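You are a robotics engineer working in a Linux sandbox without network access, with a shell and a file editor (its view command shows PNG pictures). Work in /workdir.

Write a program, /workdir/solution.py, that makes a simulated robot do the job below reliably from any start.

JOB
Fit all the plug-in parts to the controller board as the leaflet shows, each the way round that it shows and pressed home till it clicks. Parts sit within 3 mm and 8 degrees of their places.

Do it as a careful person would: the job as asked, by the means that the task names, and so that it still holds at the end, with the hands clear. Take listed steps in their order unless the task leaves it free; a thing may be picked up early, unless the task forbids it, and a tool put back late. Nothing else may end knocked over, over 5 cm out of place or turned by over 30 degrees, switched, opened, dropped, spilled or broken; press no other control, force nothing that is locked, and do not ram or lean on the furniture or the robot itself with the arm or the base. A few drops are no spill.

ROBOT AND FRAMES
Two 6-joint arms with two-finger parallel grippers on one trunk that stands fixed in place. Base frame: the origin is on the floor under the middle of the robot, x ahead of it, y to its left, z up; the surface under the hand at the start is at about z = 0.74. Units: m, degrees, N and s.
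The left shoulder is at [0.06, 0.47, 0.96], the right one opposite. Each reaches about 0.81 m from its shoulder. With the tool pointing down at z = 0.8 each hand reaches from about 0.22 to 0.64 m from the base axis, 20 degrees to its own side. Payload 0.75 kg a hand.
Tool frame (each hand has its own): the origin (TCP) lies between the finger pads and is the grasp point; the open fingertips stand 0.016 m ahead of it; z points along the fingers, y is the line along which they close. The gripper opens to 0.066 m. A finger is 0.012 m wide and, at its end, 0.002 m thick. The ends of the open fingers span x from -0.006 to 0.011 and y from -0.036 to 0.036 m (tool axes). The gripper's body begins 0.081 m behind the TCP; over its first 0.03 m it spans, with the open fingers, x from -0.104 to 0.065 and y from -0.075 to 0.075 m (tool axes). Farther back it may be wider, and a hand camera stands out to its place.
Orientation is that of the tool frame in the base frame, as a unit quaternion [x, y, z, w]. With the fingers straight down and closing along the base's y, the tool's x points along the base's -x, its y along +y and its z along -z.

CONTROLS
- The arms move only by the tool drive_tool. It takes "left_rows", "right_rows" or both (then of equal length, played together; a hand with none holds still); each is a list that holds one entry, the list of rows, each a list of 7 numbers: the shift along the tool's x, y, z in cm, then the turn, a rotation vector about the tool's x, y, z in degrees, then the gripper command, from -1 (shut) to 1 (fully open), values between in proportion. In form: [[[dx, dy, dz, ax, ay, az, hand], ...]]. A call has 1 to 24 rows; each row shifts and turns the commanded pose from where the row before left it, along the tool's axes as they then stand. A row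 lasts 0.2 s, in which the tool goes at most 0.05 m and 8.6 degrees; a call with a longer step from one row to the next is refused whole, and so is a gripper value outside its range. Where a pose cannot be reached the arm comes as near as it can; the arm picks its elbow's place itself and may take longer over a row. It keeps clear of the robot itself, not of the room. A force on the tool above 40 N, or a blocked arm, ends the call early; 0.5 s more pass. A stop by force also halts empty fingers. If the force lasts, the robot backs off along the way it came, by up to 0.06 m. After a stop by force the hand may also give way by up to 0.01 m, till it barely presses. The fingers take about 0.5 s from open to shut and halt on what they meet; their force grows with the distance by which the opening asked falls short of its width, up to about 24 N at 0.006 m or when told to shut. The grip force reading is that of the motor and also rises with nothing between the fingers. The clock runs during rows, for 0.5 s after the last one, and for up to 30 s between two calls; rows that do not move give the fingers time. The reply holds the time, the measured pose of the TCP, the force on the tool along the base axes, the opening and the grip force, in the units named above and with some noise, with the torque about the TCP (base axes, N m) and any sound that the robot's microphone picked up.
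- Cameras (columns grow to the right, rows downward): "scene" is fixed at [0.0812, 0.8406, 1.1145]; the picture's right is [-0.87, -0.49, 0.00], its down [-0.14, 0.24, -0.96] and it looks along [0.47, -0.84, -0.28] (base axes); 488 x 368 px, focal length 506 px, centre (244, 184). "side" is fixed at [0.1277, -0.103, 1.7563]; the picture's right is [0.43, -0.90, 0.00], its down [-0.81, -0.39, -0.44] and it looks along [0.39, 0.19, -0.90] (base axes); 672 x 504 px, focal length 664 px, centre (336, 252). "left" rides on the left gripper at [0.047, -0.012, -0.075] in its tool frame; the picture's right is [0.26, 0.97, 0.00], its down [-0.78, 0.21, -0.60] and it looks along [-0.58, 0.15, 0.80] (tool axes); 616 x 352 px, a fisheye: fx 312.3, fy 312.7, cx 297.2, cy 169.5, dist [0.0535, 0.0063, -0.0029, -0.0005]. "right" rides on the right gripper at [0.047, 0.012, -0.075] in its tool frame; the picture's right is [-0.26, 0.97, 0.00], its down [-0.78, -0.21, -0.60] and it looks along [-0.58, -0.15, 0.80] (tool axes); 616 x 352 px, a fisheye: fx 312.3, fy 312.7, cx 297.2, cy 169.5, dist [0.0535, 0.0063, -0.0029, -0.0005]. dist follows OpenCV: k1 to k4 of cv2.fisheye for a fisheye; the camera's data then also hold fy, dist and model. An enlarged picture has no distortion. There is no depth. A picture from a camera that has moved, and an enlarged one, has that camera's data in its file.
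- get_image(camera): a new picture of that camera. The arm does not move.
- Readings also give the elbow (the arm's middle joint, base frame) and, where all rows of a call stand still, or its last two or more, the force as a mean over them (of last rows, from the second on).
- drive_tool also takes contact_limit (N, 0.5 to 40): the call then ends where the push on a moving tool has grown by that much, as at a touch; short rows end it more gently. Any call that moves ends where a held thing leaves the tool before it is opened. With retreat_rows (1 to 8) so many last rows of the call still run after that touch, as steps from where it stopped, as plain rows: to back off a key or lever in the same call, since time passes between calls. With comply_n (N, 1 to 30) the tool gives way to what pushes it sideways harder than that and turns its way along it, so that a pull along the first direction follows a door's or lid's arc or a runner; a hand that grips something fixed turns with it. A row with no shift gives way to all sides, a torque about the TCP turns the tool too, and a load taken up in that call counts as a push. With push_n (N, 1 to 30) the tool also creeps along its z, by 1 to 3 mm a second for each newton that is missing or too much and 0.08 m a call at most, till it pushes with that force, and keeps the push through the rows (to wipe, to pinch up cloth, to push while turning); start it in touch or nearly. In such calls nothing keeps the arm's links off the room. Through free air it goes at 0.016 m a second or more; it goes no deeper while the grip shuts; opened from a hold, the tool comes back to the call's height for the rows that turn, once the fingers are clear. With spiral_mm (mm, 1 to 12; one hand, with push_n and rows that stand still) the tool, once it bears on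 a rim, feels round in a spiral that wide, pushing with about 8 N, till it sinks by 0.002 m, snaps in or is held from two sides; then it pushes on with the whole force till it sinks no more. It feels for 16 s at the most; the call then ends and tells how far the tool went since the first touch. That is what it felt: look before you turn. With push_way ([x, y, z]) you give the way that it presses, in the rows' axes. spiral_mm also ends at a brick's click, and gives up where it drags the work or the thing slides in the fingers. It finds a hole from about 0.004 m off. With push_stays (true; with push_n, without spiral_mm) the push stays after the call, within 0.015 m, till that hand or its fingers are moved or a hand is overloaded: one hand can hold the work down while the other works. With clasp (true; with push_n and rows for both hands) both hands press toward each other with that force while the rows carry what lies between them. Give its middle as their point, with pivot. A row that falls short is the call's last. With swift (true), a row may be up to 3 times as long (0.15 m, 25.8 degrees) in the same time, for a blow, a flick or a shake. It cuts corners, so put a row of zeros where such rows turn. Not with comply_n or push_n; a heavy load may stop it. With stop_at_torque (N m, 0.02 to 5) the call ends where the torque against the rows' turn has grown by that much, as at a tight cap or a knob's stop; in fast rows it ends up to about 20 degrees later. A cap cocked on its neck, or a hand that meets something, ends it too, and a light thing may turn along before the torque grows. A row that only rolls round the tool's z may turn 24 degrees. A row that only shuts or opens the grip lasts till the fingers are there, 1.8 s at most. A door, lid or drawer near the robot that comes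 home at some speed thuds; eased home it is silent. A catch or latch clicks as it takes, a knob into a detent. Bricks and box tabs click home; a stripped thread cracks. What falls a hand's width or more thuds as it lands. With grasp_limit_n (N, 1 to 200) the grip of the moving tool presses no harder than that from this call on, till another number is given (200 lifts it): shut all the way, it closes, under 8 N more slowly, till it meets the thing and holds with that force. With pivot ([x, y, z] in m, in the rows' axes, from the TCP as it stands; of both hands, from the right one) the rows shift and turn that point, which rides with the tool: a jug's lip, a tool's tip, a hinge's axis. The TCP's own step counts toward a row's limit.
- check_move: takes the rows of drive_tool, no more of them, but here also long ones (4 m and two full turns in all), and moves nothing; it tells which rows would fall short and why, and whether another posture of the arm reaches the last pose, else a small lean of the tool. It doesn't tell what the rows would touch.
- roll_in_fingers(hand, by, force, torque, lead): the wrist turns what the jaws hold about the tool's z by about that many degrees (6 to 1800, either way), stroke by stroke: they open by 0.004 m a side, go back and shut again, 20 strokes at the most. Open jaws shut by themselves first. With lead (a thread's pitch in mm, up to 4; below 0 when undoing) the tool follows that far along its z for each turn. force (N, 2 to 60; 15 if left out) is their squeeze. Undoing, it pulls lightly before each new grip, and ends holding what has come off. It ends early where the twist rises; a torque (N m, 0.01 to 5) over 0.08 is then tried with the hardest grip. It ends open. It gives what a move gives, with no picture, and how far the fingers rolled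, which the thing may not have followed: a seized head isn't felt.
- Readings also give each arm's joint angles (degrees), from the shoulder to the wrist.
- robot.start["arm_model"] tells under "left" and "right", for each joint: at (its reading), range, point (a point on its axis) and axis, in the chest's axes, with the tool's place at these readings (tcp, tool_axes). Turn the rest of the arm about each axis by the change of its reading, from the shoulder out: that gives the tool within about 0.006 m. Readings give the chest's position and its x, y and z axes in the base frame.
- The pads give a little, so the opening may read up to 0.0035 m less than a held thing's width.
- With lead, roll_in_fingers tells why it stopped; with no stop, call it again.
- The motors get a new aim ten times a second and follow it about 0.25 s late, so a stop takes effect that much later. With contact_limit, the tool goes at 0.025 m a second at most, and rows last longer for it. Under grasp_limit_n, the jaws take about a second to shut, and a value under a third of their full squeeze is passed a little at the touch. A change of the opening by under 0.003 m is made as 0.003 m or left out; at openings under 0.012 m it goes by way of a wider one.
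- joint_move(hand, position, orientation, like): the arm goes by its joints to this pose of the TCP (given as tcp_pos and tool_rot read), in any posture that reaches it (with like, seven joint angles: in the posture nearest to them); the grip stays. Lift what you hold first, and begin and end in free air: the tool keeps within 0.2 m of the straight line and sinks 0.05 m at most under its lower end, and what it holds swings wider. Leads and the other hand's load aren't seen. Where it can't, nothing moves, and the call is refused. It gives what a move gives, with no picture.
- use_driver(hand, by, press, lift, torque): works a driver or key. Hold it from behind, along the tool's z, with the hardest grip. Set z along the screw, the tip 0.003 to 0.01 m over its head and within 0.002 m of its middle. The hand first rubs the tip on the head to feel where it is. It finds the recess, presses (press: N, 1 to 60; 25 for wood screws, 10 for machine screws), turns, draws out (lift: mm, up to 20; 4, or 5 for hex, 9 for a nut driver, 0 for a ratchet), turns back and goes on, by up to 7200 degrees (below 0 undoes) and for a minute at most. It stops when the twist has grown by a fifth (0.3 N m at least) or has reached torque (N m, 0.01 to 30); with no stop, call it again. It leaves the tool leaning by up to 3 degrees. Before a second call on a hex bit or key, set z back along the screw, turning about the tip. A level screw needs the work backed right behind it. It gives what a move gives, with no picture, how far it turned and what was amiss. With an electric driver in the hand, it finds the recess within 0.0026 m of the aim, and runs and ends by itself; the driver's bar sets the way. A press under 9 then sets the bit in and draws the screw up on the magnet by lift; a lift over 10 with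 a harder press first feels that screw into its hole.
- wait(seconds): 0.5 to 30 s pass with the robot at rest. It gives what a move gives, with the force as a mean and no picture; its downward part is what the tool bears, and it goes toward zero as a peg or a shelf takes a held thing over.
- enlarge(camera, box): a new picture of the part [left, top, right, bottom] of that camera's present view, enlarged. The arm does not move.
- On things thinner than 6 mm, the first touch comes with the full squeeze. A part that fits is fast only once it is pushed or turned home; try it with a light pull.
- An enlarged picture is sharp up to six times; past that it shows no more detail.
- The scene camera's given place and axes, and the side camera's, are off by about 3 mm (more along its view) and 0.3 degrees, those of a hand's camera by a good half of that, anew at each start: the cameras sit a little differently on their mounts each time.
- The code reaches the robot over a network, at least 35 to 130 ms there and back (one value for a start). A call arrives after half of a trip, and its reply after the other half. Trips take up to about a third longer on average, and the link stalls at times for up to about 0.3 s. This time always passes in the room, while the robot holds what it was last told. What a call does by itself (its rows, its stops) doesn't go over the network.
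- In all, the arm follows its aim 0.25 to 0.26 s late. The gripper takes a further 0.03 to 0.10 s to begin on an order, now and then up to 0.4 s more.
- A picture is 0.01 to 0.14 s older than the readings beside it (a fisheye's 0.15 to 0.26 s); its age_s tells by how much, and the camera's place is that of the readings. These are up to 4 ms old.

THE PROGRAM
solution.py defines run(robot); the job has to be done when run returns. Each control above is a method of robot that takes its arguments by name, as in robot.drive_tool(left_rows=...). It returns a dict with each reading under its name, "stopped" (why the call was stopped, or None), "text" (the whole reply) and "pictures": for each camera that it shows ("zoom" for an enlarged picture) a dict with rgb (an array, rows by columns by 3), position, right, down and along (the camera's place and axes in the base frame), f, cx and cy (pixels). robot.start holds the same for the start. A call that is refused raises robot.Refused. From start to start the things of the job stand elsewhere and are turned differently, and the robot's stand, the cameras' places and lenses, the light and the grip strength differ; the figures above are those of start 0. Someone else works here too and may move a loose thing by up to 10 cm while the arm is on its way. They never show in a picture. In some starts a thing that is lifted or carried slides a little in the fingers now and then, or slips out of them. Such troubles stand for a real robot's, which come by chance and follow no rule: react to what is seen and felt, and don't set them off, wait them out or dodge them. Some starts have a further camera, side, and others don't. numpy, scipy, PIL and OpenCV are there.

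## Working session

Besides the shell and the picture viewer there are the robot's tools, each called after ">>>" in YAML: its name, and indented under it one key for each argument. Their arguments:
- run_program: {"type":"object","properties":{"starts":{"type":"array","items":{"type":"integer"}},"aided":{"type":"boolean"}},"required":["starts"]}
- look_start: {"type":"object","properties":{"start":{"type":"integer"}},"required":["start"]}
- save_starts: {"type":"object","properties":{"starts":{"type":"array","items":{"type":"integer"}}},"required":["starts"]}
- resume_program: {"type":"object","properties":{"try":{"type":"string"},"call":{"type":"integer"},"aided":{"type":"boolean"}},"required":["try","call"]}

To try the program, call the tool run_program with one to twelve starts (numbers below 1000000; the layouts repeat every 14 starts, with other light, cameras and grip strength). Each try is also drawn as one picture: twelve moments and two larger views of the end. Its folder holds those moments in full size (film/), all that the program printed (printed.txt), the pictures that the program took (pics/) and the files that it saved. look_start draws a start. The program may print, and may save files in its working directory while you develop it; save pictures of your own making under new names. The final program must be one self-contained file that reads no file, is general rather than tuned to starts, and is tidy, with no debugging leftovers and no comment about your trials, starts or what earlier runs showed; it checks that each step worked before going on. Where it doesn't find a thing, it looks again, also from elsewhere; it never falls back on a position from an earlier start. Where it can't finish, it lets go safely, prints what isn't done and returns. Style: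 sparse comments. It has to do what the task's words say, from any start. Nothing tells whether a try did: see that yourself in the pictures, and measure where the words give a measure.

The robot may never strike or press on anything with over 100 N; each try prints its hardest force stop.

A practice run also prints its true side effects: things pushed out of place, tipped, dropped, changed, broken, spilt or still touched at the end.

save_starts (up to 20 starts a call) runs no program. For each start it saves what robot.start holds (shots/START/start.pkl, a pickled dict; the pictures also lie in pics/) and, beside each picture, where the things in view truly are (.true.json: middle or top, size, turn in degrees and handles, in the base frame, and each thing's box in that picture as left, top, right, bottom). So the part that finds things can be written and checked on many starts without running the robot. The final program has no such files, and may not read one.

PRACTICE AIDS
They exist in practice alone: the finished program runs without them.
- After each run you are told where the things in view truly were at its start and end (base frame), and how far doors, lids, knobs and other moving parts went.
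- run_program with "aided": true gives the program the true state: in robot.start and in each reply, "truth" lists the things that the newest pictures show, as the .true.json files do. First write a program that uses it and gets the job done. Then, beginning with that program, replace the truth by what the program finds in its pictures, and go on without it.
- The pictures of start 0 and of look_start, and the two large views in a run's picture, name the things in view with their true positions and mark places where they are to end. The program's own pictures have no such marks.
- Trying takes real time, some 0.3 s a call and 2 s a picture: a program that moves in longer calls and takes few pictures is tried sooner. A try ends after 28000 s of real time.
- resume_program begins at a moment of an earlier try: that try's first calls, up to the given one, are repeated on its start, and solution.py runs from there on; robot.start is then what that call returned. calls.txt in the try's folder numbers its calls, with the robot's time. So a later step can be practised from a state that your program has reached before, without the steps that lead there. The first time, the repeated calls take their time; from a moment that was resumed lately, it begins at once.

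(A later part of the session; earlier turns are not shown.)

```bash
cd /workdir && sed -n 1,270p src/job.py
```

```text
# ---------------------------------------------------------------- the job

class Job(Workplace):
    PATIENCE = 14

    def __init__(self, robot):
        super().__init__(robot)
        self.place = self.route = None
        self.holder = self.held = self.span = None
        self.strikes, self.luck = 0, np.random.default_rng(0)

    @property
    def shape(self):
        return SHAPES[self.place.kind]

    @property
    def part(self):
        return self.holder.pose @ self.held

    def tool_for(self, pose, rise=0.0):
        return shifted(pose @ inv(self.held), rise * Z)

    def hold(self, arm, pose):
        self.holder, self.held = arm, inv(arm.pose) @ pose
        arm.load = apply(self.held, self.shape.hull)

    def let_go(self, arm, opening):
        arm.work_jaws(opening)
        arm.load = arm.load[:0]
        if arm is self.holder:
            self.holder = None

    def close_on(self, arm, pose, width):
        arm.work_jaws(0)
        arm.play([arm.aim])
        note('grip', width * 1e3, arm.width * 1e3)
        held = inv(arm.pose) @ pose
        if not -0.0045 - 0.005 * endwise(held) < arm.width - width < 0.003 or arm.width < 0.001:
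            arm.work_jaws(opened(width))
            raise Setback('the fingers did not close on it')
        self.hold(arm, arm.pose @ squared_up(self.place.kind, held, arm.width))
        self.span, self.strikes = width, 0

    def see_held(self, views, others=()):
        """Measure how the part lies in the fingers; False if the pictures don't tell."""
        seen = locate_held(views, self.place.kind, self.holder, self.held, self.hands() + list(others))
        pose = self.place.nearest(seen.pose, self.part)
        trace('held', views, [(self.shape, pose)], seen.edges, seen.score, int(seen.evidence), rel(self.part, pose), 'w', self.holder.width * 1e3, prior=self.part, part=self.place.kind, hands=[(a.pose, a.width, a.side) for a in self.arms], board=self.cal.board, holder=self.arms.index(self.holder), filled=[k for k, p in enumerate(self.places) if p.filled])
        if seen.score > 0.4:
            self.hold(self.holder, pose)
        return seen.score > 0.4

    def glance(self):
        return self.see_held([self.holder.look(apply(self.part, self.shape.middle), 0.034)])

    def whims(self):
        """After failures, other grasps get their chance."""
        groups = self.route.grasps.group
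        return self.luck.random(groups.max() + 1)[groups] * min(self.place.failures, 4) * 0.6

    def choose_pick(self, seen, shadow):
        """The arm, the part's turn, the grasp and the jaws' width for the cheapest way from where the part lies to its place."""
        route, g, turns, whims, options = self.route, self.route.grasps, self.place.turns, self.whims(), []
        for daring, thorough, enough in ((0, False, 3), (1, False, 3.5), (0, True, 5), (1, True, np.inf), (2, True, np.inf)):
            heights = self.with_board(self.chart.heights(daring, shadow))
            if 'fuse' in seen.kind and seen.pose[2, 2] > 0.9 and seen.middle[2] < MAT_TOP + 0.02:
                heights.add_shape(SHAPES['stand'], shifted(seen.pose, -0.002 * Z))
            for arm in self.arms:
                costs = route.costs(arm, seen.pose @ turns, g.tools, opened(g.width), heights)
                cost, i = route.first_grasp(arm, costs.min(0) + whims, thorough)
                options.append((cost + 1.5 * daring, arm, turns[costs[:, i].argmin()], g.tools[i], g.width[i]))
            best = min(options, key=lambda o: o[0])
            note('pick', *['%s %.1f' % (o[1].name, o[0]) for o in options[-2:]])
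            if best[0] < enough + 0.5 * self.place.failures:
                return best[1:]
        self.bumps.clear()
        raise Setback('no way to take it')

    def pick(self, seen):
        shadow = self.chart.shadow(seen)
        arm, turn, grasp, width = self.choose_pick(seen, shadow)
        seen.pose = seen.pose @ turn
        tool = seen.pose @ grasp
        up = unit(Z - tool[2, 1] * tool[:3, 1])
        note('grasp', arm.name, width * 1e3, 'tilt', np.arccos(-tool[2, 2]) / RAD, 'in part', np.arccos(-grasp[2, 2]) / RAD, 'up', f1(seen.pose[2, :3]), 'q', f1(arm.chain.ik(tool) / RAD))
        self.hints = [seen.middle]
        arm.set_jaws(opened(width, 0.022))
        self.go_alone(arm, shifted(tool, 0.04 * Z - 0.01 * tool[:3, 2]))
        arm.line(shifted(tool, 0.024 * up), 0.01, 2)
        view = arm.look(seen.middle, 0.04)
        again = Sighting([view], seen.kind, seen.pose, across(seen.middle - view.eye, 0.002, 0.15), self.hands() + seen.others).refined()
        trace('hover', view, [(self.shape, again.pose)], again.edges, again.score, rel(seen.pose, again.pose))
        if again.score < 0.55 * seen.score and self.place.failures % 3 < 2:
            raise Setback('it is no longer there')
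        pose = self.place.nearest(again.pose, seen.pose) if again.score > 0.55 * seen.score else seen.pose
        tool = pose @ grasp
        arm.set_jaws(opened(width))
        arm.line(shifted(tool, 0.014 * up), 0.005, 2)
        arm.line(shifted(tool, 0.0007 * up), 0.004, 2)
        miss = arm.settle(tool, 0.001)
        note('settled', miss * 1e3, rel(tool, arm.pose))
        if miss > 0.003:
            if apply(arm.pose, TIP)[2] > apply(tool, TIP)[2] + 0.0025:
                self.bumps += [apply(arm.pose, pts[pts[:, 2] > TIP[2] - 0.003]) for pts in np.split(finger_points(arm.width), 2)]
            raise Setback('the fingers did not get to it')
        self.close_on(arm, pose, width)
        arm.line(shifted(arm.pose, 0.045 * Z), 0.008, 2)
        if arm.pose[2, 3] < tool[2, 3] + 0.015 or not self.glance():
            arm.line(tool, 0.008, 2)
            self.let_go(arm, opened(width))
            raise Setback('it did not come up as it should')
        self.chart.merit[shadow], self.hints, self.bumps = 0, [], []
        self.take_stock()

    def hand_over(self, pose, grasp, width):
        giver, taker = self.holder, self.other(self.holder)
        self.go_alone(giver, pose)
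        giver.settle(pose, 0.003, 1)
        expected = self.part
        taker.set_jaws(opened(width))
        self.travel(taker, taker.chain.ik(expected @ grasp @ frame(None, -0.06 * Z)))
        taker.line(expected @ grasp @ frame(None, -0.028 * Z), 0.01, 2)
        views = [arm.look(apply(expected, self.shape.middle), 0.04) for arm in (giver, taker)]
        if not self.see_held(views):
            raise Setback('it cannot be made out in the fingers')
        part, (off, turned) = self.part, gap(expected, self.part)
        if off > 0.006 or turned > 12 * RAD:
            taker.line(taker.pose @ frame(None, -0.04 * Z))
            return
        middle = apply(part, self.shape.middle)
        again = Sighting(views[1:], self.place.kind, part, across(middle - views[1].eye, 0.001, 0.15), self.hands(), (1, 1, 0), 400)
        note('offer', again.score, rel(part, again.pose))
        part = again.pose if again.score > 0.5 else part
        taker.line(part @ grasp @ frame(None, -0.01 * Z), 0.005, 1)
        taker.line(part @ grasp, 0.004, 2)
        miss = taker.settle(part @ grasp, 0.001)
        note('settled', miss * 1e3, rel(part @ grasp, taker.pose))
        if miss > 0.003:
            raise Setback('the other hand did not get to it')
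        giver_opening = opened(self.span, 0.006)
        self.close_on(taker, part, width)
        self.let_go(giver, giver_opening)
        giver.line(giver.pose @ frame(None, -0.06 * Z), 0.008)
        self.park(giver)
        taker.play([taker.aim])
        self.glance()

    def bring(self):
        """Take the held part on toward its place: into it, into the other hand, or to a stop on the table."""
        route, place = self.route, self.place
        for passes in range(5):
            state = self.holder, self.held, self.span
            direct, turn = route.seat_for(*state)
            direct -= place.regrips
            note('direct', self.holder.name, direct)
            if direct > 3.5:
                (stop, pose), (over, plan) = route.stop_for(*state), route.handover(*state, self.whims())
                note('stop', stop, 'across', over)
                if over < min(direct, stop) and passes < 3:
                    self.hand_over(*plan)
                    continue
                if stop < direct or direct == np.inf:
                    place.regrips += 1
                    return self.put_down(pose if stop < np.inf else None)
            if self.insert(self.seat(place) @ turn):
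                return
        raise Setback('it does not lie well in the fingers')

    def post_watcher(self):
        """Bring the free hand's camera to where it sees the held part across the holder's line of sight."""
        point = apply(self.part, self.shape.middle)
        own, others = unit(point - apply(self.holder.pose, self.holder.eye)), self.fixtures()
        others = [(hand_shape(self.span, self.holder.side), self.holder.pose)] + others[:1] + \
            [(shape, T) for shape, T in others[1:] if np.linalg.norm(T[:3, 3] - point) < 0.07]
        pts = apply(self.part, self.shape.middle + np.stack(combinations(*np.outer(self.shape.size, [-0.5, 0, 0.5])), 1))

        def ray_cost(rays):
            bins, index = np.unique(np.round(rays * 6), axis=0, return_inverse=True)
            hidden = np.array([1 - in_sight(point - 0.18 * unit(ray), pts, others).mean() for ray in bins])
            return 6 * hidden[index.ravel()] + 5 * (rays @ own) ** 2 + ((np.arcsin(-rays[:, 2]) / RAD - 40) / 25) ** 2

        self.take_viewpoint(self.other(self.holder), point, 0.15, ray_cost)

    def gauge(self):
        """Measure the held part against the board, with both cameras."""
        point = apply(self.part, self.shape.middle * [1, 1, 0]) - 0.004 * Z
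        views = [arm.look(point, 0.047) for arm in (self.holder, self.other(self.holder))]
        self.tie(views, self.hands() + self.fixtures()[1:] + [(self.shape, self.part)])
        if not self.see_held(views, self.fixtures()):
            raise Setback('it cannot be made out in the fingers')

    def lie(self, pose):
        """How a part lies to its seat: its foot's distance from the seat's upright, its height, tilt and turn (degrees)."""
        T = inv(self.seat(self.place))
        T = self.place.nearest(T @ pose, np.eye(4))
        turn = rotvec(T) / RAD
        return np.hypot(*T[:2, 3]), T[2, 3], np.hypot(*turn[:2]), abs(turn[2])

    def has_entered(self, pose):
        off, height, tilt, turn = self.lie(pose)
        highest = height + np.sin(tilt * RAD) * 0.4 * self.shape.size[:2].max()
        return off < 0.0014 + 7e-5 * tilt and highest < max(self.place.depth - 0.0008, 0.003) and tilt < 6 + 1500 * self.place.depth and turn < 5

    def land(self, seat, aside):
        """Set the part on the socket's rim and drag it outward under a light push; gives the push, if it sank or stands true."""
        arm, depth, bias, short = self.holder, self.place.depth, np.zeros(6), 0.0005
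        outward = arm.bearing(seat[:3, 3])[0]
        for _ in range(4):
            above = shifted(self.tool_for(seat, depth + 0.0017), aside - short * outward)
            arm.come_down(above, (above @ self.held)[:3, 3], bias)
            press = Press(arm, self.part[:3, 3], seat[:3, 3], outward * (outward @ bias[:3] - short))
            for k in range(5):
                press.step(7, aside, 0.5 * (k > 0))
                ahead = np.linalg.norm((press.off(aside) + np.outer(np.arange(30) / 1e4, outward)) @ seat[:3, :2] / self.place.play, axis=1)
                if arm.clicked or press.miss[2] < depth - 0.0022 or press.miss[2] < depth + 0.0016 and ahead[0] < 1:
                    return press
                if k == 0:
                    short = np.clip(short + 0.4 * (press.off(aside) @ outward + 0.0003), -0.001, 0.002)
                if press.stopped or ahead.min() > 1.25:
                    break
            arm.ease()
        return None

    def drive_in(self, seat, aside, firm):
        """Bring the part's foot into the socket and push it as far home as the grasp bears."""
        press = self.land(seat, aside)
        if press is None:
            return
        for force in (11, 15, 19, 23, 27, 30)[:2 if self.route.grasps.shakiness(inv(self.held)) >= 1 else None]:
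            caught = force > firm and press.miss[2] > max(self.place.depth - 0.0021, 0.0028)
            if self.holder.clicked or press.stopped or press.miss[2] < -0.0006 - 0.001 * (force < 23) or caught:
                break
            press.step(force, aside * (force < 15))
        self.holder.ease()

    def insert(self, seat):
        """Put the held part into its socket and let go. False if it turns out to lie otherwise in the fingers than planned."""
        arm, place = self.holder, self.place
        self.go_alone(arm, self.tool_for(seat, place.depth + 0.04))
        note('insert', arm.name, 'tilt', np.arccos(-arm.pose[2, 2]) / RAD, 'q', f1(arm.chain.ik(seat @ inv(self.held)) / RAD))
        arm.line(self.tool_for(seat, place.depth + 0.013), 0.01, 2)
        self.post_watcher()
        arm.listen()
        for attempt in range(4):
            before = self.held
            self.gauge()
            off, turned = gap(before, self.held)
            if turned > 40 * RAD or not self.route.fits(arm, seat, self.held, self.span):
                arm.line(shifted(arm.pose, 0.03 * Z))
                return False
            if off < 0.004 and turned < 8 * RAD:
                tries = min(attempt + place.failures, 2)
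                self.drive_in(seat, self.luck.normal(0, 0.0002 * tries, 3) * (X + Y), 15 + 2 * tries)
                if not arm.clicked:
                    self.gauge()
                note('after', arm.clicked, rel(seat, self.part))
                if arm.clicked or self.has_entered(self.part):
                    return self.release()
                low = arm.pose[2, 3]
                arm.line(shifted(arm.pose, 0.009 * Z), 0.004)
                if arm.pose[2, 3] < low + 0.0025:
                    arm.ease()
                    return self.release()
            arm.line(self.tool_for(seat, place.depth + 0.01), 0.005)
        raise Setback('it does not go in')

    def release(self):
        arm, place = self.holder, self.place
```

```bash
cd /workdir && sed -n 270,520p src/job.py
```

```text
        arm, place = self.holder, self.place
        self.let_go(arm, opened(self.span, 0.005))
        place.filled, place.pokes = True, 0
        arm.line(shifted(arm.pose, 0.035 * Z), 0.008, 2)
        place.done = place.clicked = arm.clicked
        self.take_stock()
        self.park(self.other(arm))
        return True

    def sits(self, place, view):
        """Whether the picture shows the part at its seat."""
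        seat = shifted(self.seat(place), 0.0004 * Z)
        seen = Sighting([view], place.kind, seat, across(seat[:3, 3] - view.eye, 0.001, 0.3), self.hands() + self.fixtures(place), (2, 1, 0), 300)
        trace('sits', view, [(SHAPES[place.kind], seen.pose)], seen.edges, seen.score, rel(seat, seen.pose))
        return seen.edges > 0.35 and gap(seat, seen.pose)[0] < 0.0015

    def examine(self):
        """A sighting of the part that was left at the place, from three sides, if it is there."""
        place, seat = self.place, self.seat(self.place)
        point, others = apply(seat, self.shape.middle), self.fixtures(place)
        views = self.look_aslant(point, 30 * place.pokes) + [self.look_at(point, 0.14, 0.05, 10)]
        self.tie(views, self.fixtures()[1:])
        seen = best_of([Sighting(views, place.kind, shifted(seat, h * Z), loose(0.002, 6), others) for h in (0, 0.003, 0.006)], 2)
        trace('examine', views, [(self.shape, seen.pose)], seen.edges, seen.score, rel(seat, seen.pose))
        return seen if seen.score > 0.55 else self.identify(views, place.kind, point + 0.003 * Z, others)

    def poke(self, seen):
        """Press the part home with the shut fingertips."""
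        place, seat = self.place, self.seat(self.place)
        top, home = apply(place.nearest(seen.pose, seat), place.top), apply(seat, place.top)
        arm, tool = pressing_pose(self.arms, home, seat[:3, np.argmin(self.shape.size[:2])], self.heights)
        note('poke', arm.name, 'tilt', np.arccos(-tool[2, 2]) / RAD, 'q', f1(arm.chain.ik(tool) / RAD))
        start, bias = shifted(tool, top - home + 0.003 * Z), np.zeros(6)
        arm.set_jaws(0)
        self.go_alone(arm, shifted(start, 0.03 * Z))
        arm.line(shifted(start, 0.006 * Z), 0.008, 0)
        arm.come_down(start, top + 0.003 * Z, bias, 2)
        arm.listen()
        press = Press(arm, apply(arm.pose @ inv(tool), home), home, bias[:3] * (X + Y))
        press.step(7, (top - home) * (X + Y), 0)
        for force in (11, 15, 19, 23, 27, 30, 33, 36, 50)[:7 + place.pokes]:
            if arm.clicked or press.stopped or np.linalg.norm(press.off()) > 0.006:
                break
            press.step(force)
        arm.ease()
        arm.line(shifted(arm.pose, 0.035 * Z), 0.01)
        place.done = place.clicked = arm.clicked
        place.pokes += 1

    def finish(self):
        """See to a part that was left at its place: press it home, or take it up again."""
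        place, seen = self.place, self.examine()
        if seen:
            off, height, tilt, turn = self.lie(seen.pose)
            near = max(off, abs(height)) / 0.001, max(tilt, turn) / 3
            if place.clicked and max(near) < 1.5 or place.pokes > 2 and max(near) < 1.2:
                place.done = True
                return
            if self.has_entered(seen.pose) and place.pokes < 3:
                self.poke(seen)
                return
        place.filled = place.clicked = False
        place.failures += 1
        place.trouble = 'it did not stay straight in its socket'
        self.take_stock()
        self.route = Route(self.arms, place, self.cal.board, self.heights)
        if seen:
            self.pick(seen)
        else:
            self.search_board(place.kind)

    def free_spot(self):
        """A pose for the held part on a free spot of the mat, whichever way up."""
        arm, hull = self.holder, apply(self.held, self.shape.hull)
        x, y, aside, tilt, roll = combinations(np.arange(-0.09, 0.06, 0.03), np.arange(0.05, 0.33, 0.03) * arm.side,
                                               np.arange(-90, 91, 45) * RAD, np.arange(0, 50, 15) * RAD, np.arange(0, 360, 45) * RAD)
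        axes, spots = pointing(aside - 0.5 * arm.side, tilt, roll), apply(self.chart.mat, np.stack([x, y, 0 * x], 1))
        lowest = (axes[:, 2] @ np.concatenate([hull, finger_points(0.04) + 0.002 * Z]).T).min(1)
        tools = frame(axes, spots - np.outer(lowest, Z))
        cost = pose_costs(arm, tools, opened(self.span), self.heights) - 2 * (axes @ self.held[:3, 2])[:, 2]
        return tools[np.argmin(cost + 100 * (self.heights.at(spots, 30) - MAT_TOP))] @ self.held

    def put_down(self, pose=None):
        arm, pose = self.holder, self.free_spot() if pose is None else pose
        self.go_alone(arm, self.tool_for(pose, 0.035))
        before = self.held
        if self.glance() and gap(before, self.held)[1] > 10 * RAD:
            pose = self.free_spot()
            self.go_alone(arm, self.tool_for(pose, 0.035))
        arm.line(self.tool_for(pose, 0.006), 0.008, 2)
        arm.line(self.tool_for(pose, -0.0015), 0.002, 2)
        note('down', rel(pose, self.part))
        arm.ease()
        if self.part[2, 3] > pose[2, 3] + 0.006:
            self.bumps.append(apply(self.part, self.shape.hull))
            self.take_stock()
            raise Setback('it could not be put down')
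        self.hints = [apply(self.part, self.shape.middle)]
        self.let_go(arm, opened(self.span))
        arm.line(shifted(arm.pose, 0.04 * Z), 0.008)

    def set_aside(self):
        self.put_down()
        self.scan(self.hints.pop())
        self.take_stock()

    def recover(self):
        """After a setback: take the push off, get clear, and look for the part if it has left the fingers."""
        fell = None
        self.strikes += 1
        self.board_lost |= any(np.all(np.abs(apply(inv(self.cal.board), arm.pose[:3, 3])) < [0.14, 0.1, 0.08]) for arm in self.arms)
        for arm in sorted(self.arms, key=lambda arm: arm is self.holder):
            arm.ease()
            if arm is self.holder and arm.width < 0.4 * self.span:
                fell = np.r_[self.part[:2, 3], MAT_TOP]
                self.place.filled = self.lie(self.part)[0] < 0.01
                self.let_go(arm, opened(self.span))
            if np.abs(arm.q - arm.home).max() > 8 * RAD:
                way = -arm.pose[:3, 2] if self.holder is self.other(arm) else Z
                arm.play(arm.straight(arm.pose, shifted(arm.pose, 0.05 * way), 0.008))
        self.park(self.came_last)
        if self.board_lost:
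            self.check_board()
        if fell is not None and not self.place.filled:
            note('FELL', f1(fell * 1e3))
            self.scan(fell)
            self.take_stock()
            if np.linalg.norm(fell - self.cal.board[:3, 3]) < 0.22:
                self.search_board(self.place.kind)

    def advance(self):
        if self.place.filled:
            return self.finish()
        self.route = Route(self.arms, self.place, self.cal.board, self.heights)
        if self.holder is None:
            seen = self.find(self.place.kind)
            if self.has_entered(seen.pose):
                self.place.filled = True
                return None
            self.pick(seen)
        if self.strikes > 1:
            return self.put_down()
        return self.bring()

    def fill(self, place):
        self.place, self.hints, shaken = place, [], False
        place.failures = place.regrips = 0
        while not place.done and place.failures + place.regrips < self.PATIENCE:
            try:
                if shaken:
                    self.recover()
                shaken = False
                self.advance()
            except Setback as trouble:
                note('SETBACK', trouble)
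                place.trouble, shaken = str(trouble), True
                place.failures += self.PATIENCE if isinstance(trouble, Missing) else 1
        if not place.done:
            self.leave_off()

    def leave_off(self):
        """Get clear of the work with empty hands."""
        for _ in range(5):
            with suppress(Setback):
                self.recover()
                if self.holder:
                    self.set_aside()
                return
        if self.holder:
            self.let_go(self.holder, opened(self.span))

    def clear_away(self, pts, shift):
        """Set the part that lies at these points aside, out of the board's way."""
        near = [(signs, place, spot) for place in self.places for signs, spot in self.chart.spots(place.kind)
                if least_distance(spot[None], pts) < 0.028 and not self.doubts(place.kind, spot)]
        if not near:
            raise Setback('something lies in the way')
        _, self.place, spot = max(near, key=lambda n: n[0])
        self.route = Route(self.arms, self.place, self.cal.board, self.heights)
        seen = self.inspect(self.place.kind, spot, 0, True)
        if seen:
            self.pick(seen)
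            self.bumps.append(apply(shifted(self.cal.board, shift), (BOARD.hull + 0.02 * np.sign(BOARD.hull)) * (X + Y) + 0.01 * Z))
            self.take_stock()
            self.set_aside()
        else:
            self.mistaken.append((self.place.kind, spot))

    def draw_board_near(self):
        """Far sockets are hard to reach, so shift the board a little toward the arms, as there is room."""
        steps = np.stack(combinations(*[np.arange(-12, 13) * 0.003] * 2, 0.0), 1)
        goals = self.cal.board[:3, 3] + steps[np.linalg.norm(steps, axis=1) < 0.038]
        for attempt in range(6):
            shifts = goals - self.cal.board[:3, 3]
            cost = np.maximum(self.farthest(shifts), 0.685) + 0.15 * np.linalg.norm(shifts, axis=1)
            pts, blocked = self.in_the_way(shifts)
            best, free = cost.argmin(), np.where(blocked.any((1, 2)), np.inf, cost).argmin()
            note('shift', f1(shifts[best] * 1e3), cost[best] * 1e3, 'free', f1(shifts[free] * 1e3), cost[free] * 1e3, 'now', self.farthest(0 * shifts[:1])[0] * 1e3)
            try:
                if attempt < 4 and cost[free] > max(cost[best] + 0.008, 0.712):
                    self.clear_away(pts[best][blocked[best]], shifts[best])
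                elif np.linalg.norm(shifts[free]) > 0.012:
                    self.pull_board(shifts[free])
                else:
                    return
            except Setback as trouble:
                note('SETBACK', trouble)
                self.leave_off()
            finally:
                self.bumps.clear()
                self.take_stock()

    def review(self):
        """If a part was heard to come out, look the board over; what isn't seen at its seat no longer counts as done."""
        unseen = [place for place in self.places if place.done and any('pop' in arm.sounds for arm in self.arms)]
        for turn in (-40, 40):
            for x in (-0.065, 0, 0.065):
                point = apply(self.cal.board, [x, 0.005, 0.03])
                if any(abs(place.seat[0, 3] - x) < 0.035 for place in unseen):
                    view = self.look_at(point, 0.18, 0.08, 20, turn)
                    if self.register(view, self.fixtures()[1:]):
                        unseen = [place for place in unseen if abs(place.seat[0, 3] - x) > 0.05 or not self.sits(place, view)]
        for place in unseen:
            note('UNSEEN', self.places.index(place), place.kind)
            place.done = False

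    def fill_all(self):
        for place in self.places:
            if not place.done and (place.under is None or place.under.done):
                note('=====', place.kind, 'cpu', time.process_time(), 'MB', MB())
                self.fill(place)

    def work(self):
        self.get_bearings()
        self.draw_board_near()
        self.fill_all()
        self.review()
        self.fill_all()
        for arm in self.arms:
            self.park(arm)


def run(robot):
    job = Job(robot)
    try:
        job.work()
    except Setback as trouble:
        print('Stopped:', trouble)
    for place in job.places:
        if not place.done:
            print('Not done: %s (%s)' % (place.kind, place.trouble))
```

```bash
cd /workdir && cat src/plan.py
```

```text
# ---------------------------------------------------------------- room for the hand

class Heights:
    """How high things stand over each mm of the table."""
    ORIGIN, CELLS = np.array([0.08, -0.7]), np.array([920, 1450])
    TRUNK_FRONT, TRUNK_TOP = 0.195, 0.92

    def __init__(self, z):
        self.z = z + np.zeros(self.CELLS, np.float32)
        self.z[:self.cells(self.TRUNK_FRONT * X)[0]] = self.TRUNK_TOP
        self.grown = {0: self.z}

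    @classmethod
    def cells(cls, pts):
        c = np.clip((pts[..., :2] - cls.ORIGIN) * 1000 + 0.5, 0, cls.CELLS - 1).astype(np.int32)
        return c[..., 0], c[..., 1]

    def add_block(self, outline, top):
        i, j = self.cells(outline)
        patch = self.z[i.min():i.max() + 1, j.min():j.max() + 1]
        mask = cv2.fillConvexPoly(np.zeros(patch.shape, np.uint8), cv2.convexHull(np.stack([j - j.min(), i - i.min()], 1)), 1)
        np.maximum(patch, mask * np.float32(top), out=patch)

    def add_shape(self, shape, T):
        for i in np.flatnonzero(np.sort(shape.hi - shape.lo)[:, 0] > 5e-4):
            pts = apply(T, shape.corners(i))
            self.add_block(pts, pts[:, 2].max())

    def at(self, pts, margin=0):
        if margin not in self.grown:
            self.grown[margin] = cv2.dilate(self.z, np.ones((2 * margin + 1,) * 2, np.uint8))
        return self.grown[margin][self.cells(pts)]

    def room(self, pts, margin=0):
        return (pts[..., 2] - self.at(pts, margin)).min(-1)

    def squeeze(self, tools, width, side):
        """A cost for how tight each tool pose is (inf: it touches)."""
        fingers, body = apply(tools, finger_points(width)), apply(tools, body_points_of(side))
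        near, wide = self.room(fingers), self.room(body, 4)
        cost = 0.5 * ramp(1 - near / 0.002) + 0.6 * ramp(-self.room(fingers, 2) / 0.002) + 0.2 * ramp(-self.room(fingers, 4) / 0.002)
        cost += 1.2 * ramp(1 - self.room(body, 8) / 0.012)
        return np.where((near > 0.0003) & (wide > 0.002), cost, np.inf)


# ---------------------------------------------------------------- grasps

class Pinch:
    """One way to pinch a block (mm): along the x of a frame, by spots (y) and heights (z). A shaky one gives way under a push."""

    def __init__(self, base, width, spots, heights, cost, shaky=0.0):
        self.axes, self.width, self.cost, self.shaky, spots = base[:3, :3], width / 1000, cost, shaky, np.array(spots) / 1000
        along, z = combinations(spots, np.linspace(*heights, int(np.ptp(heights)) // 2 + 2) / 1000)
        self.touched = [apply(base, np.stack([0 * z, side * along, z], 1)) for side in (1, -1)]
        aside = (0,) if spots.max() < 0.009 else np.array([0, -1, 1]) * (spots.max() - 0.006)
        flip, lean, depth, aside = combinations((0, np.pi), np.arange(0, 360, 4) * RAD, np.arange(-6, 8, 1.5) / 1000, aside)
        tools = base @ frame(rz(-np.pi / 2), Z * np.mean(heights) / 1000) @ frame(ry(np.pi - lean) @ rz(flip), np.outer(aside, X)) @ \
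            frame(None, np.outer(depth, Z) - TIP)
        bite = self.bite(tools)
        self.fullest = bite.max()
        good = bite > 0.12 * self.fullest
        self.tools, self.likeness = tools[good], np.stack([flip, lean // (15 * RAD), aside, depth // 0.004], 1)[good]

    def bite(self, tools):
        """How much of what is to be touched lies well on the pads, for tool poses in the part's axes."""
        shares = []
        for touched in self.touched:
            pts = apply(inv(tools), touched)
            x0, x1, _, _ = section(pts[..., 2])
            depth = TIP[2] - pts[..., 2]
            edge = np.min([depth, pts[..., 0] - x0, x1 - pts[..., 0]], 0)
            shares.append((ramp(edge / 0.003 + 0.15) * ramp((0.017 - depth) / 0.01)).mean(-1))
        return np.minimum(*shares)

    def weakness(self, tools):
        off_centre = np.abs(apply(tools, TIP - 0.003 * Z) @ self.axes[:, 1])
        return self.cost + 2.5 * ramp(1 - self.bite(tools) / (0.7 * self.fullest)) ** 2 + 1.5 * ramp((off_centre - 0.002) / 0.015)


def spots_on(length):
    return np.linspace(-length / 2, length / 2, int(length) // 2 + 1)


def pinches(sx, sy, heights, top, edge_cost, edge_shake):
    """By two faces, by two opposite upright edges and, unless the block is flat, by top and foot."""
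    found = [Pinch(frame(rz(a)), w, spots_on(n) if edge_cost else [0], heights, 1.0 * (n < 6), 4.0 * (n < 6))
             for a, w, n in ((0, sx, sy), (np.pi / 2, sy, sx))]
    half, slant = np.hypot(sx, sy) / 2 - 0.25, np.arctan2(sy, sx)
    for skew in np.array([0, -9, 9, -18, 18]) * RAD:
        if edge_cost and half * abs(np.sin(skew)) < 4.2 and 12 * RAD < slant + skew < 78 * RAD:
            found += [Pinch(frame(rz(s * (slant + skew))), 2 * half * np.cos(skew), [-s * half * np.sin(skew)], heights,
                            edge_cost + 12 * skew ** 2, edge_shake) for s in (1, -1)]
    if top:
        found.append(Pinch(frame(np.stack([Z, X, Y], 1), Z * top / 2000), top, spots_on(min(sx, 17)), (-0.35 * sy, 0.35 * sy), 2.5))
    return found


BLOCKS = {'driver': (23, 30, (9.5, 11.1), 0, 2.0, 0), 'processor': (51.7, 23, (9.5, 11.1), 0, 2.5, 0),
          'regulator': (23, 25, (9.5, 11.1), 0, 2.0, 0), 'heat sink': (14, 14, (3, 16.7), 16.7, 1.2, 1.0),
          'relay': (22, 16, (8, 28), 29, 1.2, 1.0), 'plug': (22, 12, (8, 20), 21, 1.2, 0.5),
          'fuse': (19, 5, (7.7, 18.5), 19.2, 2.0, 4.0), 'knob': (18, 18, (1, 15), 15.8, 0, 0)}


def family(kind):
    return kind if kind in BLOCKS else kind.split()[-1]


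class Grasps:
    """All the tool poses, in a part's axes, that hold it."""

    def __init__(self, kind):
        self.pinches = pinches(*BLOCKS[kind])
        self.tools = np.concatenate([p.tools for p in self.pinches])
        self.cost = np.concatenate([p.weakness(p.tools) for p in self.pinches])
        way = np.concatenate([[k] * len(p.tools) for k, p in enumerate(self.pinches)])
        self.width, self.shaky = np.array([(p.width, p.shaky) for p in self.pinches])[way].T
        self.group = np.unique(np.c_[way, np.concatenate([p.likeness for p in self.pinches])], axis=0, return_inverse=True)[1].ravel()

    def pinch_of(self, tool):
        return max(self.pinches, key=lambda p: abs(tool[:3, 1] @ p.axes[:, 0]))

    def shakiness(self, tool):
        pinch = self.pinch_of(tool)
        return pinch.shaky + pinch.weakness(tool[None])[0] - pinch.cost

    def cheapest(self, cost, n):
        """The n cheapest grasps that are unlike each other."""
        order = np.argsort(cost)[:np.isfinite(cost).sum()]
        return order[np.sort(np.unique(self.group[order], return_index=True)[1])[:n]]


grasps_of = lru_cache(1)(Grasps)


def endwise(held):
    return abs(held[1, 2]) > 0.7


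def squared_up(kind, held, width):
    """The pose in the tool's axes that pads so far apart bring a part to, from near this one."""
    middle, way = SHAPES[kind].centre * Z, held[1, :3]
    axis = unit(way * (X + Y) * (np.abs(way) > 0.17 * (kind != 'knob')) + 1e-9)
    if endwise(held):
        middle, axis = (SHAPES[kind].size[2] - width / 2 - 0.0005) * Z, np.sign(way[2]) * Z
    if axis @ way < np.cos(15 * RAD):
        return held
    held = held @ twist(np.r_[0, 0, 0, cross(axis, way)], middle)
    return shifted(held, -apply(held, middle)[1] * Y)


def locate_held(views, kind, arm, held, others):
    """A sighting of a part in the fingers, which may have slid or swung between the pads."""
    tool = arm.pose
    part, both = tool @ squared_up(kind, held, arm.width), len(views) > 1
    spread = np.kron(np.eye(2), tool[:3, :3]) * np.r_[np.array([1 + 2 * both, 0.7, 1 + 2 * both]) / 1000, np.array([2, 7, 2]) * RAD]
    seen = Sighting(views, kind, part, spread, others).refined()
    if seen.score < 0.75:
        slid = [twist(np.r_[shift * tool[:3, 2], turn * RAD * tool[:3, 1]], apply(tool, TIP)) @ part
                for shift in (0, 0.004) for turn in (0, -15, 15, -32, 32)]
        seen = seen.unless(best_of([Sighting(views, kind, T, spread, others) for T in slid], 2), 0.15 * abs(seen.evidence))
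    if both and seen.score < 0.55:
        seen = seen.unless(locate(views, kind, seen.middle, seen.middle[2], others), 10 + 0.3 * abs(seen.evidence))
    return seen.or_turned(12 + (0.25 if kind == 'heat sink' else 0.04) * abs(seen.evidence)) if both else seen


def opened(width, by=0.009):
    return np.clip(width + by, 0.013, 0.066)


def pose_costs(arm, tools, widths, heights):
    """For each tool pose, the cost of reaching it from above with the jaws that far open."""
    tilt = np.arccos(np.clip(-tools[:, 2, 2], -1, 1)) / RAD
    cost = np.where(tilt < 66, (tilt / 55) ** 2, np.inf)
    ok = np.isfinite(cost)
    cost[ok] += arm.chain.solve(tools[ok])[1] + 0.2 * arm.chain.solve(shifted(tools[ok], 0.03 * Z))[1]
    widths = np.broadcast_to(widths, cost.shape)
    for width in np.unique(widths):
        some = np.flatnonzero(np.isfinite(cost) & (widths == width))
        for k in range(0, len(some), 400):
            cost[some[k:k + 400]] += heights.squeeze(tools[some[k:k + 400]], width, arm.side)
    return cost


def crowding(giving, giving_width, taking, taking_width):
    """A cost for how near two hands' fingers come, for each pair of a giving and a taking grasp."""
    cost = np.full((len(giving), len(taking)), np.inf)
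    tips = finger_points(0)[finger_points(0)[:, 2] > TIP[2] - 0.026]
    spread = np.outer(np.sign(tips[:, 1] + np.linspace(1e-9, -1e-9, len(tips))), Y) / 2
    for i, (tool, width) in enumerate(zip(giving, giving_width)):
        near = taking[:, :3, 2] @ tool[:3, 2]
        ok = near < 0.26
        between, widths = inv(tool) @ taking[ok], taking_width[ok, None]
        theirs = (tips + widths[..., None] * spread) @ np.swapaxes(between[:, :3, :3], 1, 2) + between[:, None, :3, 3]
        room = np.minimum(room_at_fingers(theirs, width, 0.006),
                          room_at_fingers(apply(inv(between), tips + width * spread), widths, 0.009))
        cost[i, ok] = np.where(room > 0.0015, 2.5 * ramp(1 - room / 0.005) ** 2 + np.maximum(near[ok] + 0.3, 0), np.inf)
    return cost


def meeting(giver, giver_width, taker, taker_width, between, heights):
    """The cost and the giver's tool pose of the best place for a handover; between is the taker's tool in the giver's."""
    for hand, width, other, other_width, T in ((giver, giver_width, taker, opened(taker_width), between),
                                               (taker, taker_width, giver, opened(giver_width), inv(between))):
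        steps = T @ frame(None, np.outer([0, 0.015, 0.03, 0.06], -Z))
        if min(room_at_body(apply(steps, hand_points(other_width, other.side)), hand.side).min(),
               room_at_fingers(apply(steps, body_points_of(other.side)), width).min(),
               room_at_fingers(apply(steps[1:], finger_points(other_width)), width).min() + 0.005) < 0.007:
            return np.inf, None
    x, z, azimuth, tilt, roll = combinations((0.33, 0.41), (0.85, 0.92, 1.0), np.arange(-80, 81, 20) * RAD, np.arange(10, 115, 13) * RAD,
                                             np.arange(0, 360, 20) * RAD)
    tools = frame(pointing(azimuth - giver.side * np.pi / 2, tilt, roll), np.stack([x, 0 * x, z], 1))
    cost = 6 * (z - 0.85) + 4 * (x - 0.33)
    for arm, T in ((taker, between), (giver, np.eye(4))):
        for back in (0, 0.06):
            ok = np.isfinite(cost)
            poses = tools[ok] @ T @ frame(None, -back * Z)
            cost[ok] += arm.chain.solve(poses)[1] * (0.3 if back else 1) + 0.5 * ramp(poses[:, 1, 2] * arm.side + 0.5)
    for i in np.argsort(cost)[:40]:
        if min(heights.room(apply(tools[i] @ T, hand_points(0.04, arm.side)), 8) for arm, T in ((taker, between), (giver, np.eye(4)))) > 0.025:
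            return cost[i], tools[i]
    return np.inf, None


class Route:
    """What it costs to bring a part to its place from each grasp: directly, by a stop on the table, or by the other hand."""
    STOP, HANDOVER = 2.5, 3.5

    def __init__(self, arms, place, board, heights):
        self.place, self.heights, self.grasps = place, heights, grasps_of(family(place.kind))
        self.other = dict(zip(arms, arms[::-1]))
        self.seats = board @ place.seat @ place.turns
        g = self.grasps
        self.direct = {arm: self.costs(arm, self.seats, g.tools, opened(g.width, 0.005), heights).min(0) + g.shaky for arm in arms}

    @staticmethod
    def costs(arm, poses, tools, widths, heights):
        return np.array([pose_costs(arm, T @ tools, widths, heights) for T in poses])

    @cached_property
    def stops(self):
        """Poses to stand the part in between the arms, the cost onward from each, and each grasp's cost by way of them."""
        g, shape = self.grasps, SHAPES[self.place.kind]
        spots = np.stack(combinations(np.arange(0.29, 0.39, 0.01), np.arange(-0.2, 0.2, 0.01), TABLE), 1)
        crowded = sum(self.heights.at(spots, margin) > TABLE + 0.001 for margin in (20, 30, 45))
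        spot = spots[np.argmin(crowded + np.linalg.norm(spots - [0.35, 0, TABLE], axis=1))]
        rests = rx(np.array([90, -90] if 'fuse' in self.place.kind else [0]) * RAD)
        poses = np.array([frame(R, spot - R @ shape.middle * (X + Y) - (shape.hull @ R[2]).min() * Z)
                          for rest in rests for R in rz(np.arange(0, 360, 30) * RAD) @ rest])
        reach = {arm: self.costs(arm, poses, g.tools, opened(g.width), self.heights) for arm in self.other}
        onward = self.STOP + np.min([(reach[arm] + self.direct[arm] + g.cost).min(1) for arm in reach], 0)
        return poses, onward, {arm: (reach[arm] + onward[:, None]).min(0) for arm in reach}

    def single_handed(self, arm):
        return np.minimum(self.direct[arm], self.stops[2][arm])

    def first_grasp(self, arm, cost, thorough):
        """The cost of the whole way and the best grasp for this arm to begin it with, given the cost of taking each."""
        g = self.grasps
        cost = cost + g.cost
        total = cost + (self.single_handed(arm) if thorough else self.direct[arm])
        if thorough:
            last = self.single_handed(self.other[arm]) + g.cost
            some, finals = g.cheapest(cost, 120), g.cheapest(last, 200)
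            across = crowding(g.tools[some], g.width[some], g.tools[finals], g.width[finals]) + last[finals]
            total[some] = np.minimum(total[some], cost[some] + np.minimum(self.HANDOVER + across.min(1, initial=np.inf), 15))
        return total.min(), total.argmin()

    def seat_for(self, arm, held, width):
        """The cost and the turn of the best way to seat the part as it is held now."""
        raised = shifted(self.seats, 0.3 * self.place.depth * Z)
        costs = self.costs(arm, raised, inv(held)[None], opened(width, 0.005), self.heights)[:, 0]
        return costs.min() + self.grasps.pinch_of(inv(held)).cost + self.grasps.shakiness(inv(held)), self.place.turns[costs.argmin()]

    def fits(self, arm, seat, held, width):
        tool = shifted(seat, 0.5 * self.place.depth * Z) @ inv(held)
        return pose_costs(arm, tool[None], opened(width, 0.003), self.heights)[0] < np.inf

    def stop_for(self, arm, held, width):
        """The cost and the part's pose of the best stop on the table."""
        poses, onward, _ = self.stops
        costs = pose_costs(arm, shifted(poses, 0.001 * Z) @ inv(held), opened(width), self.heights) + onward
        return costs.min(), poses[costs.argmin()]

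    def handover(self, giver, held, width, whims):
        """The cost, the giver's pose, and the taker's grasp and width of the best handover."""
        g, taker = self.grasps, self.other[giver]
        cost = g.cost + np.minimum(self.single_handed(taker), 12) + whims
        for some in np.array_split(np.arange(len(cost)), 10):
            cost[some] += crowding(inv(held)[None], [width], g.tools[some], g.width[some])[0]
        for i in g.cheapest(cost, 30):
            effort, pose = meeting(giver, width, taker, g.width[i], held @ g.tools[i], self.heights)
            if effort < 2:
                return self.HANDOVER + cost[i], (pose, g.tools[i], g.width[i])
        return np.inf, None


def pressing_pose(arms, point, across, heights):
    """The arm and tool pose that best bring the shut fingertips down on the point, their edge level and along that way."""
    azimuth, tilt, roll = combinations(np.arange(0, 360, 15) * RAD, np.arange(5, 64, 5) * RAD, np.arange(0, 360, 30) * RAD)
    axes = pointing(azimuth, tilt, roll)
    tips = apply(frame(axes), finger_points(0)[finger_points(0)[:, 2] > TIP[2] - 0.001])
    weights = np.exp((tips[..., 2].min(1, keepdims=True) - tips[..., 2]) / 0.0004)
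    touch = dot(np.swapaxes(tips, 1, 2), weights[:, None]) / weights.sum(1)[:, None]
    tools = frame(axes, point - touch)
    options = []
    for arm in arms:
        cost = pose_costs(arm, shifted(tools, 0.0015 * Z), 0.0, heights) + ramp((arm.chain.ik(tools)[:, 1] / RAD - 60) / 10) * 3
        cost += 1.2 * np.abs(axes[:, 2, 0]) - 0.5 * np.abs(axes[..., 0] @ across)
        options.append((cost.min(), arm, tools[cost.argmin()]))
    cost, arm, tool = min(options, key=lambda o: o[0])
    if not np.isfinite(cost):
        raise Setback('no way to press on it')
    return arm, tool
```

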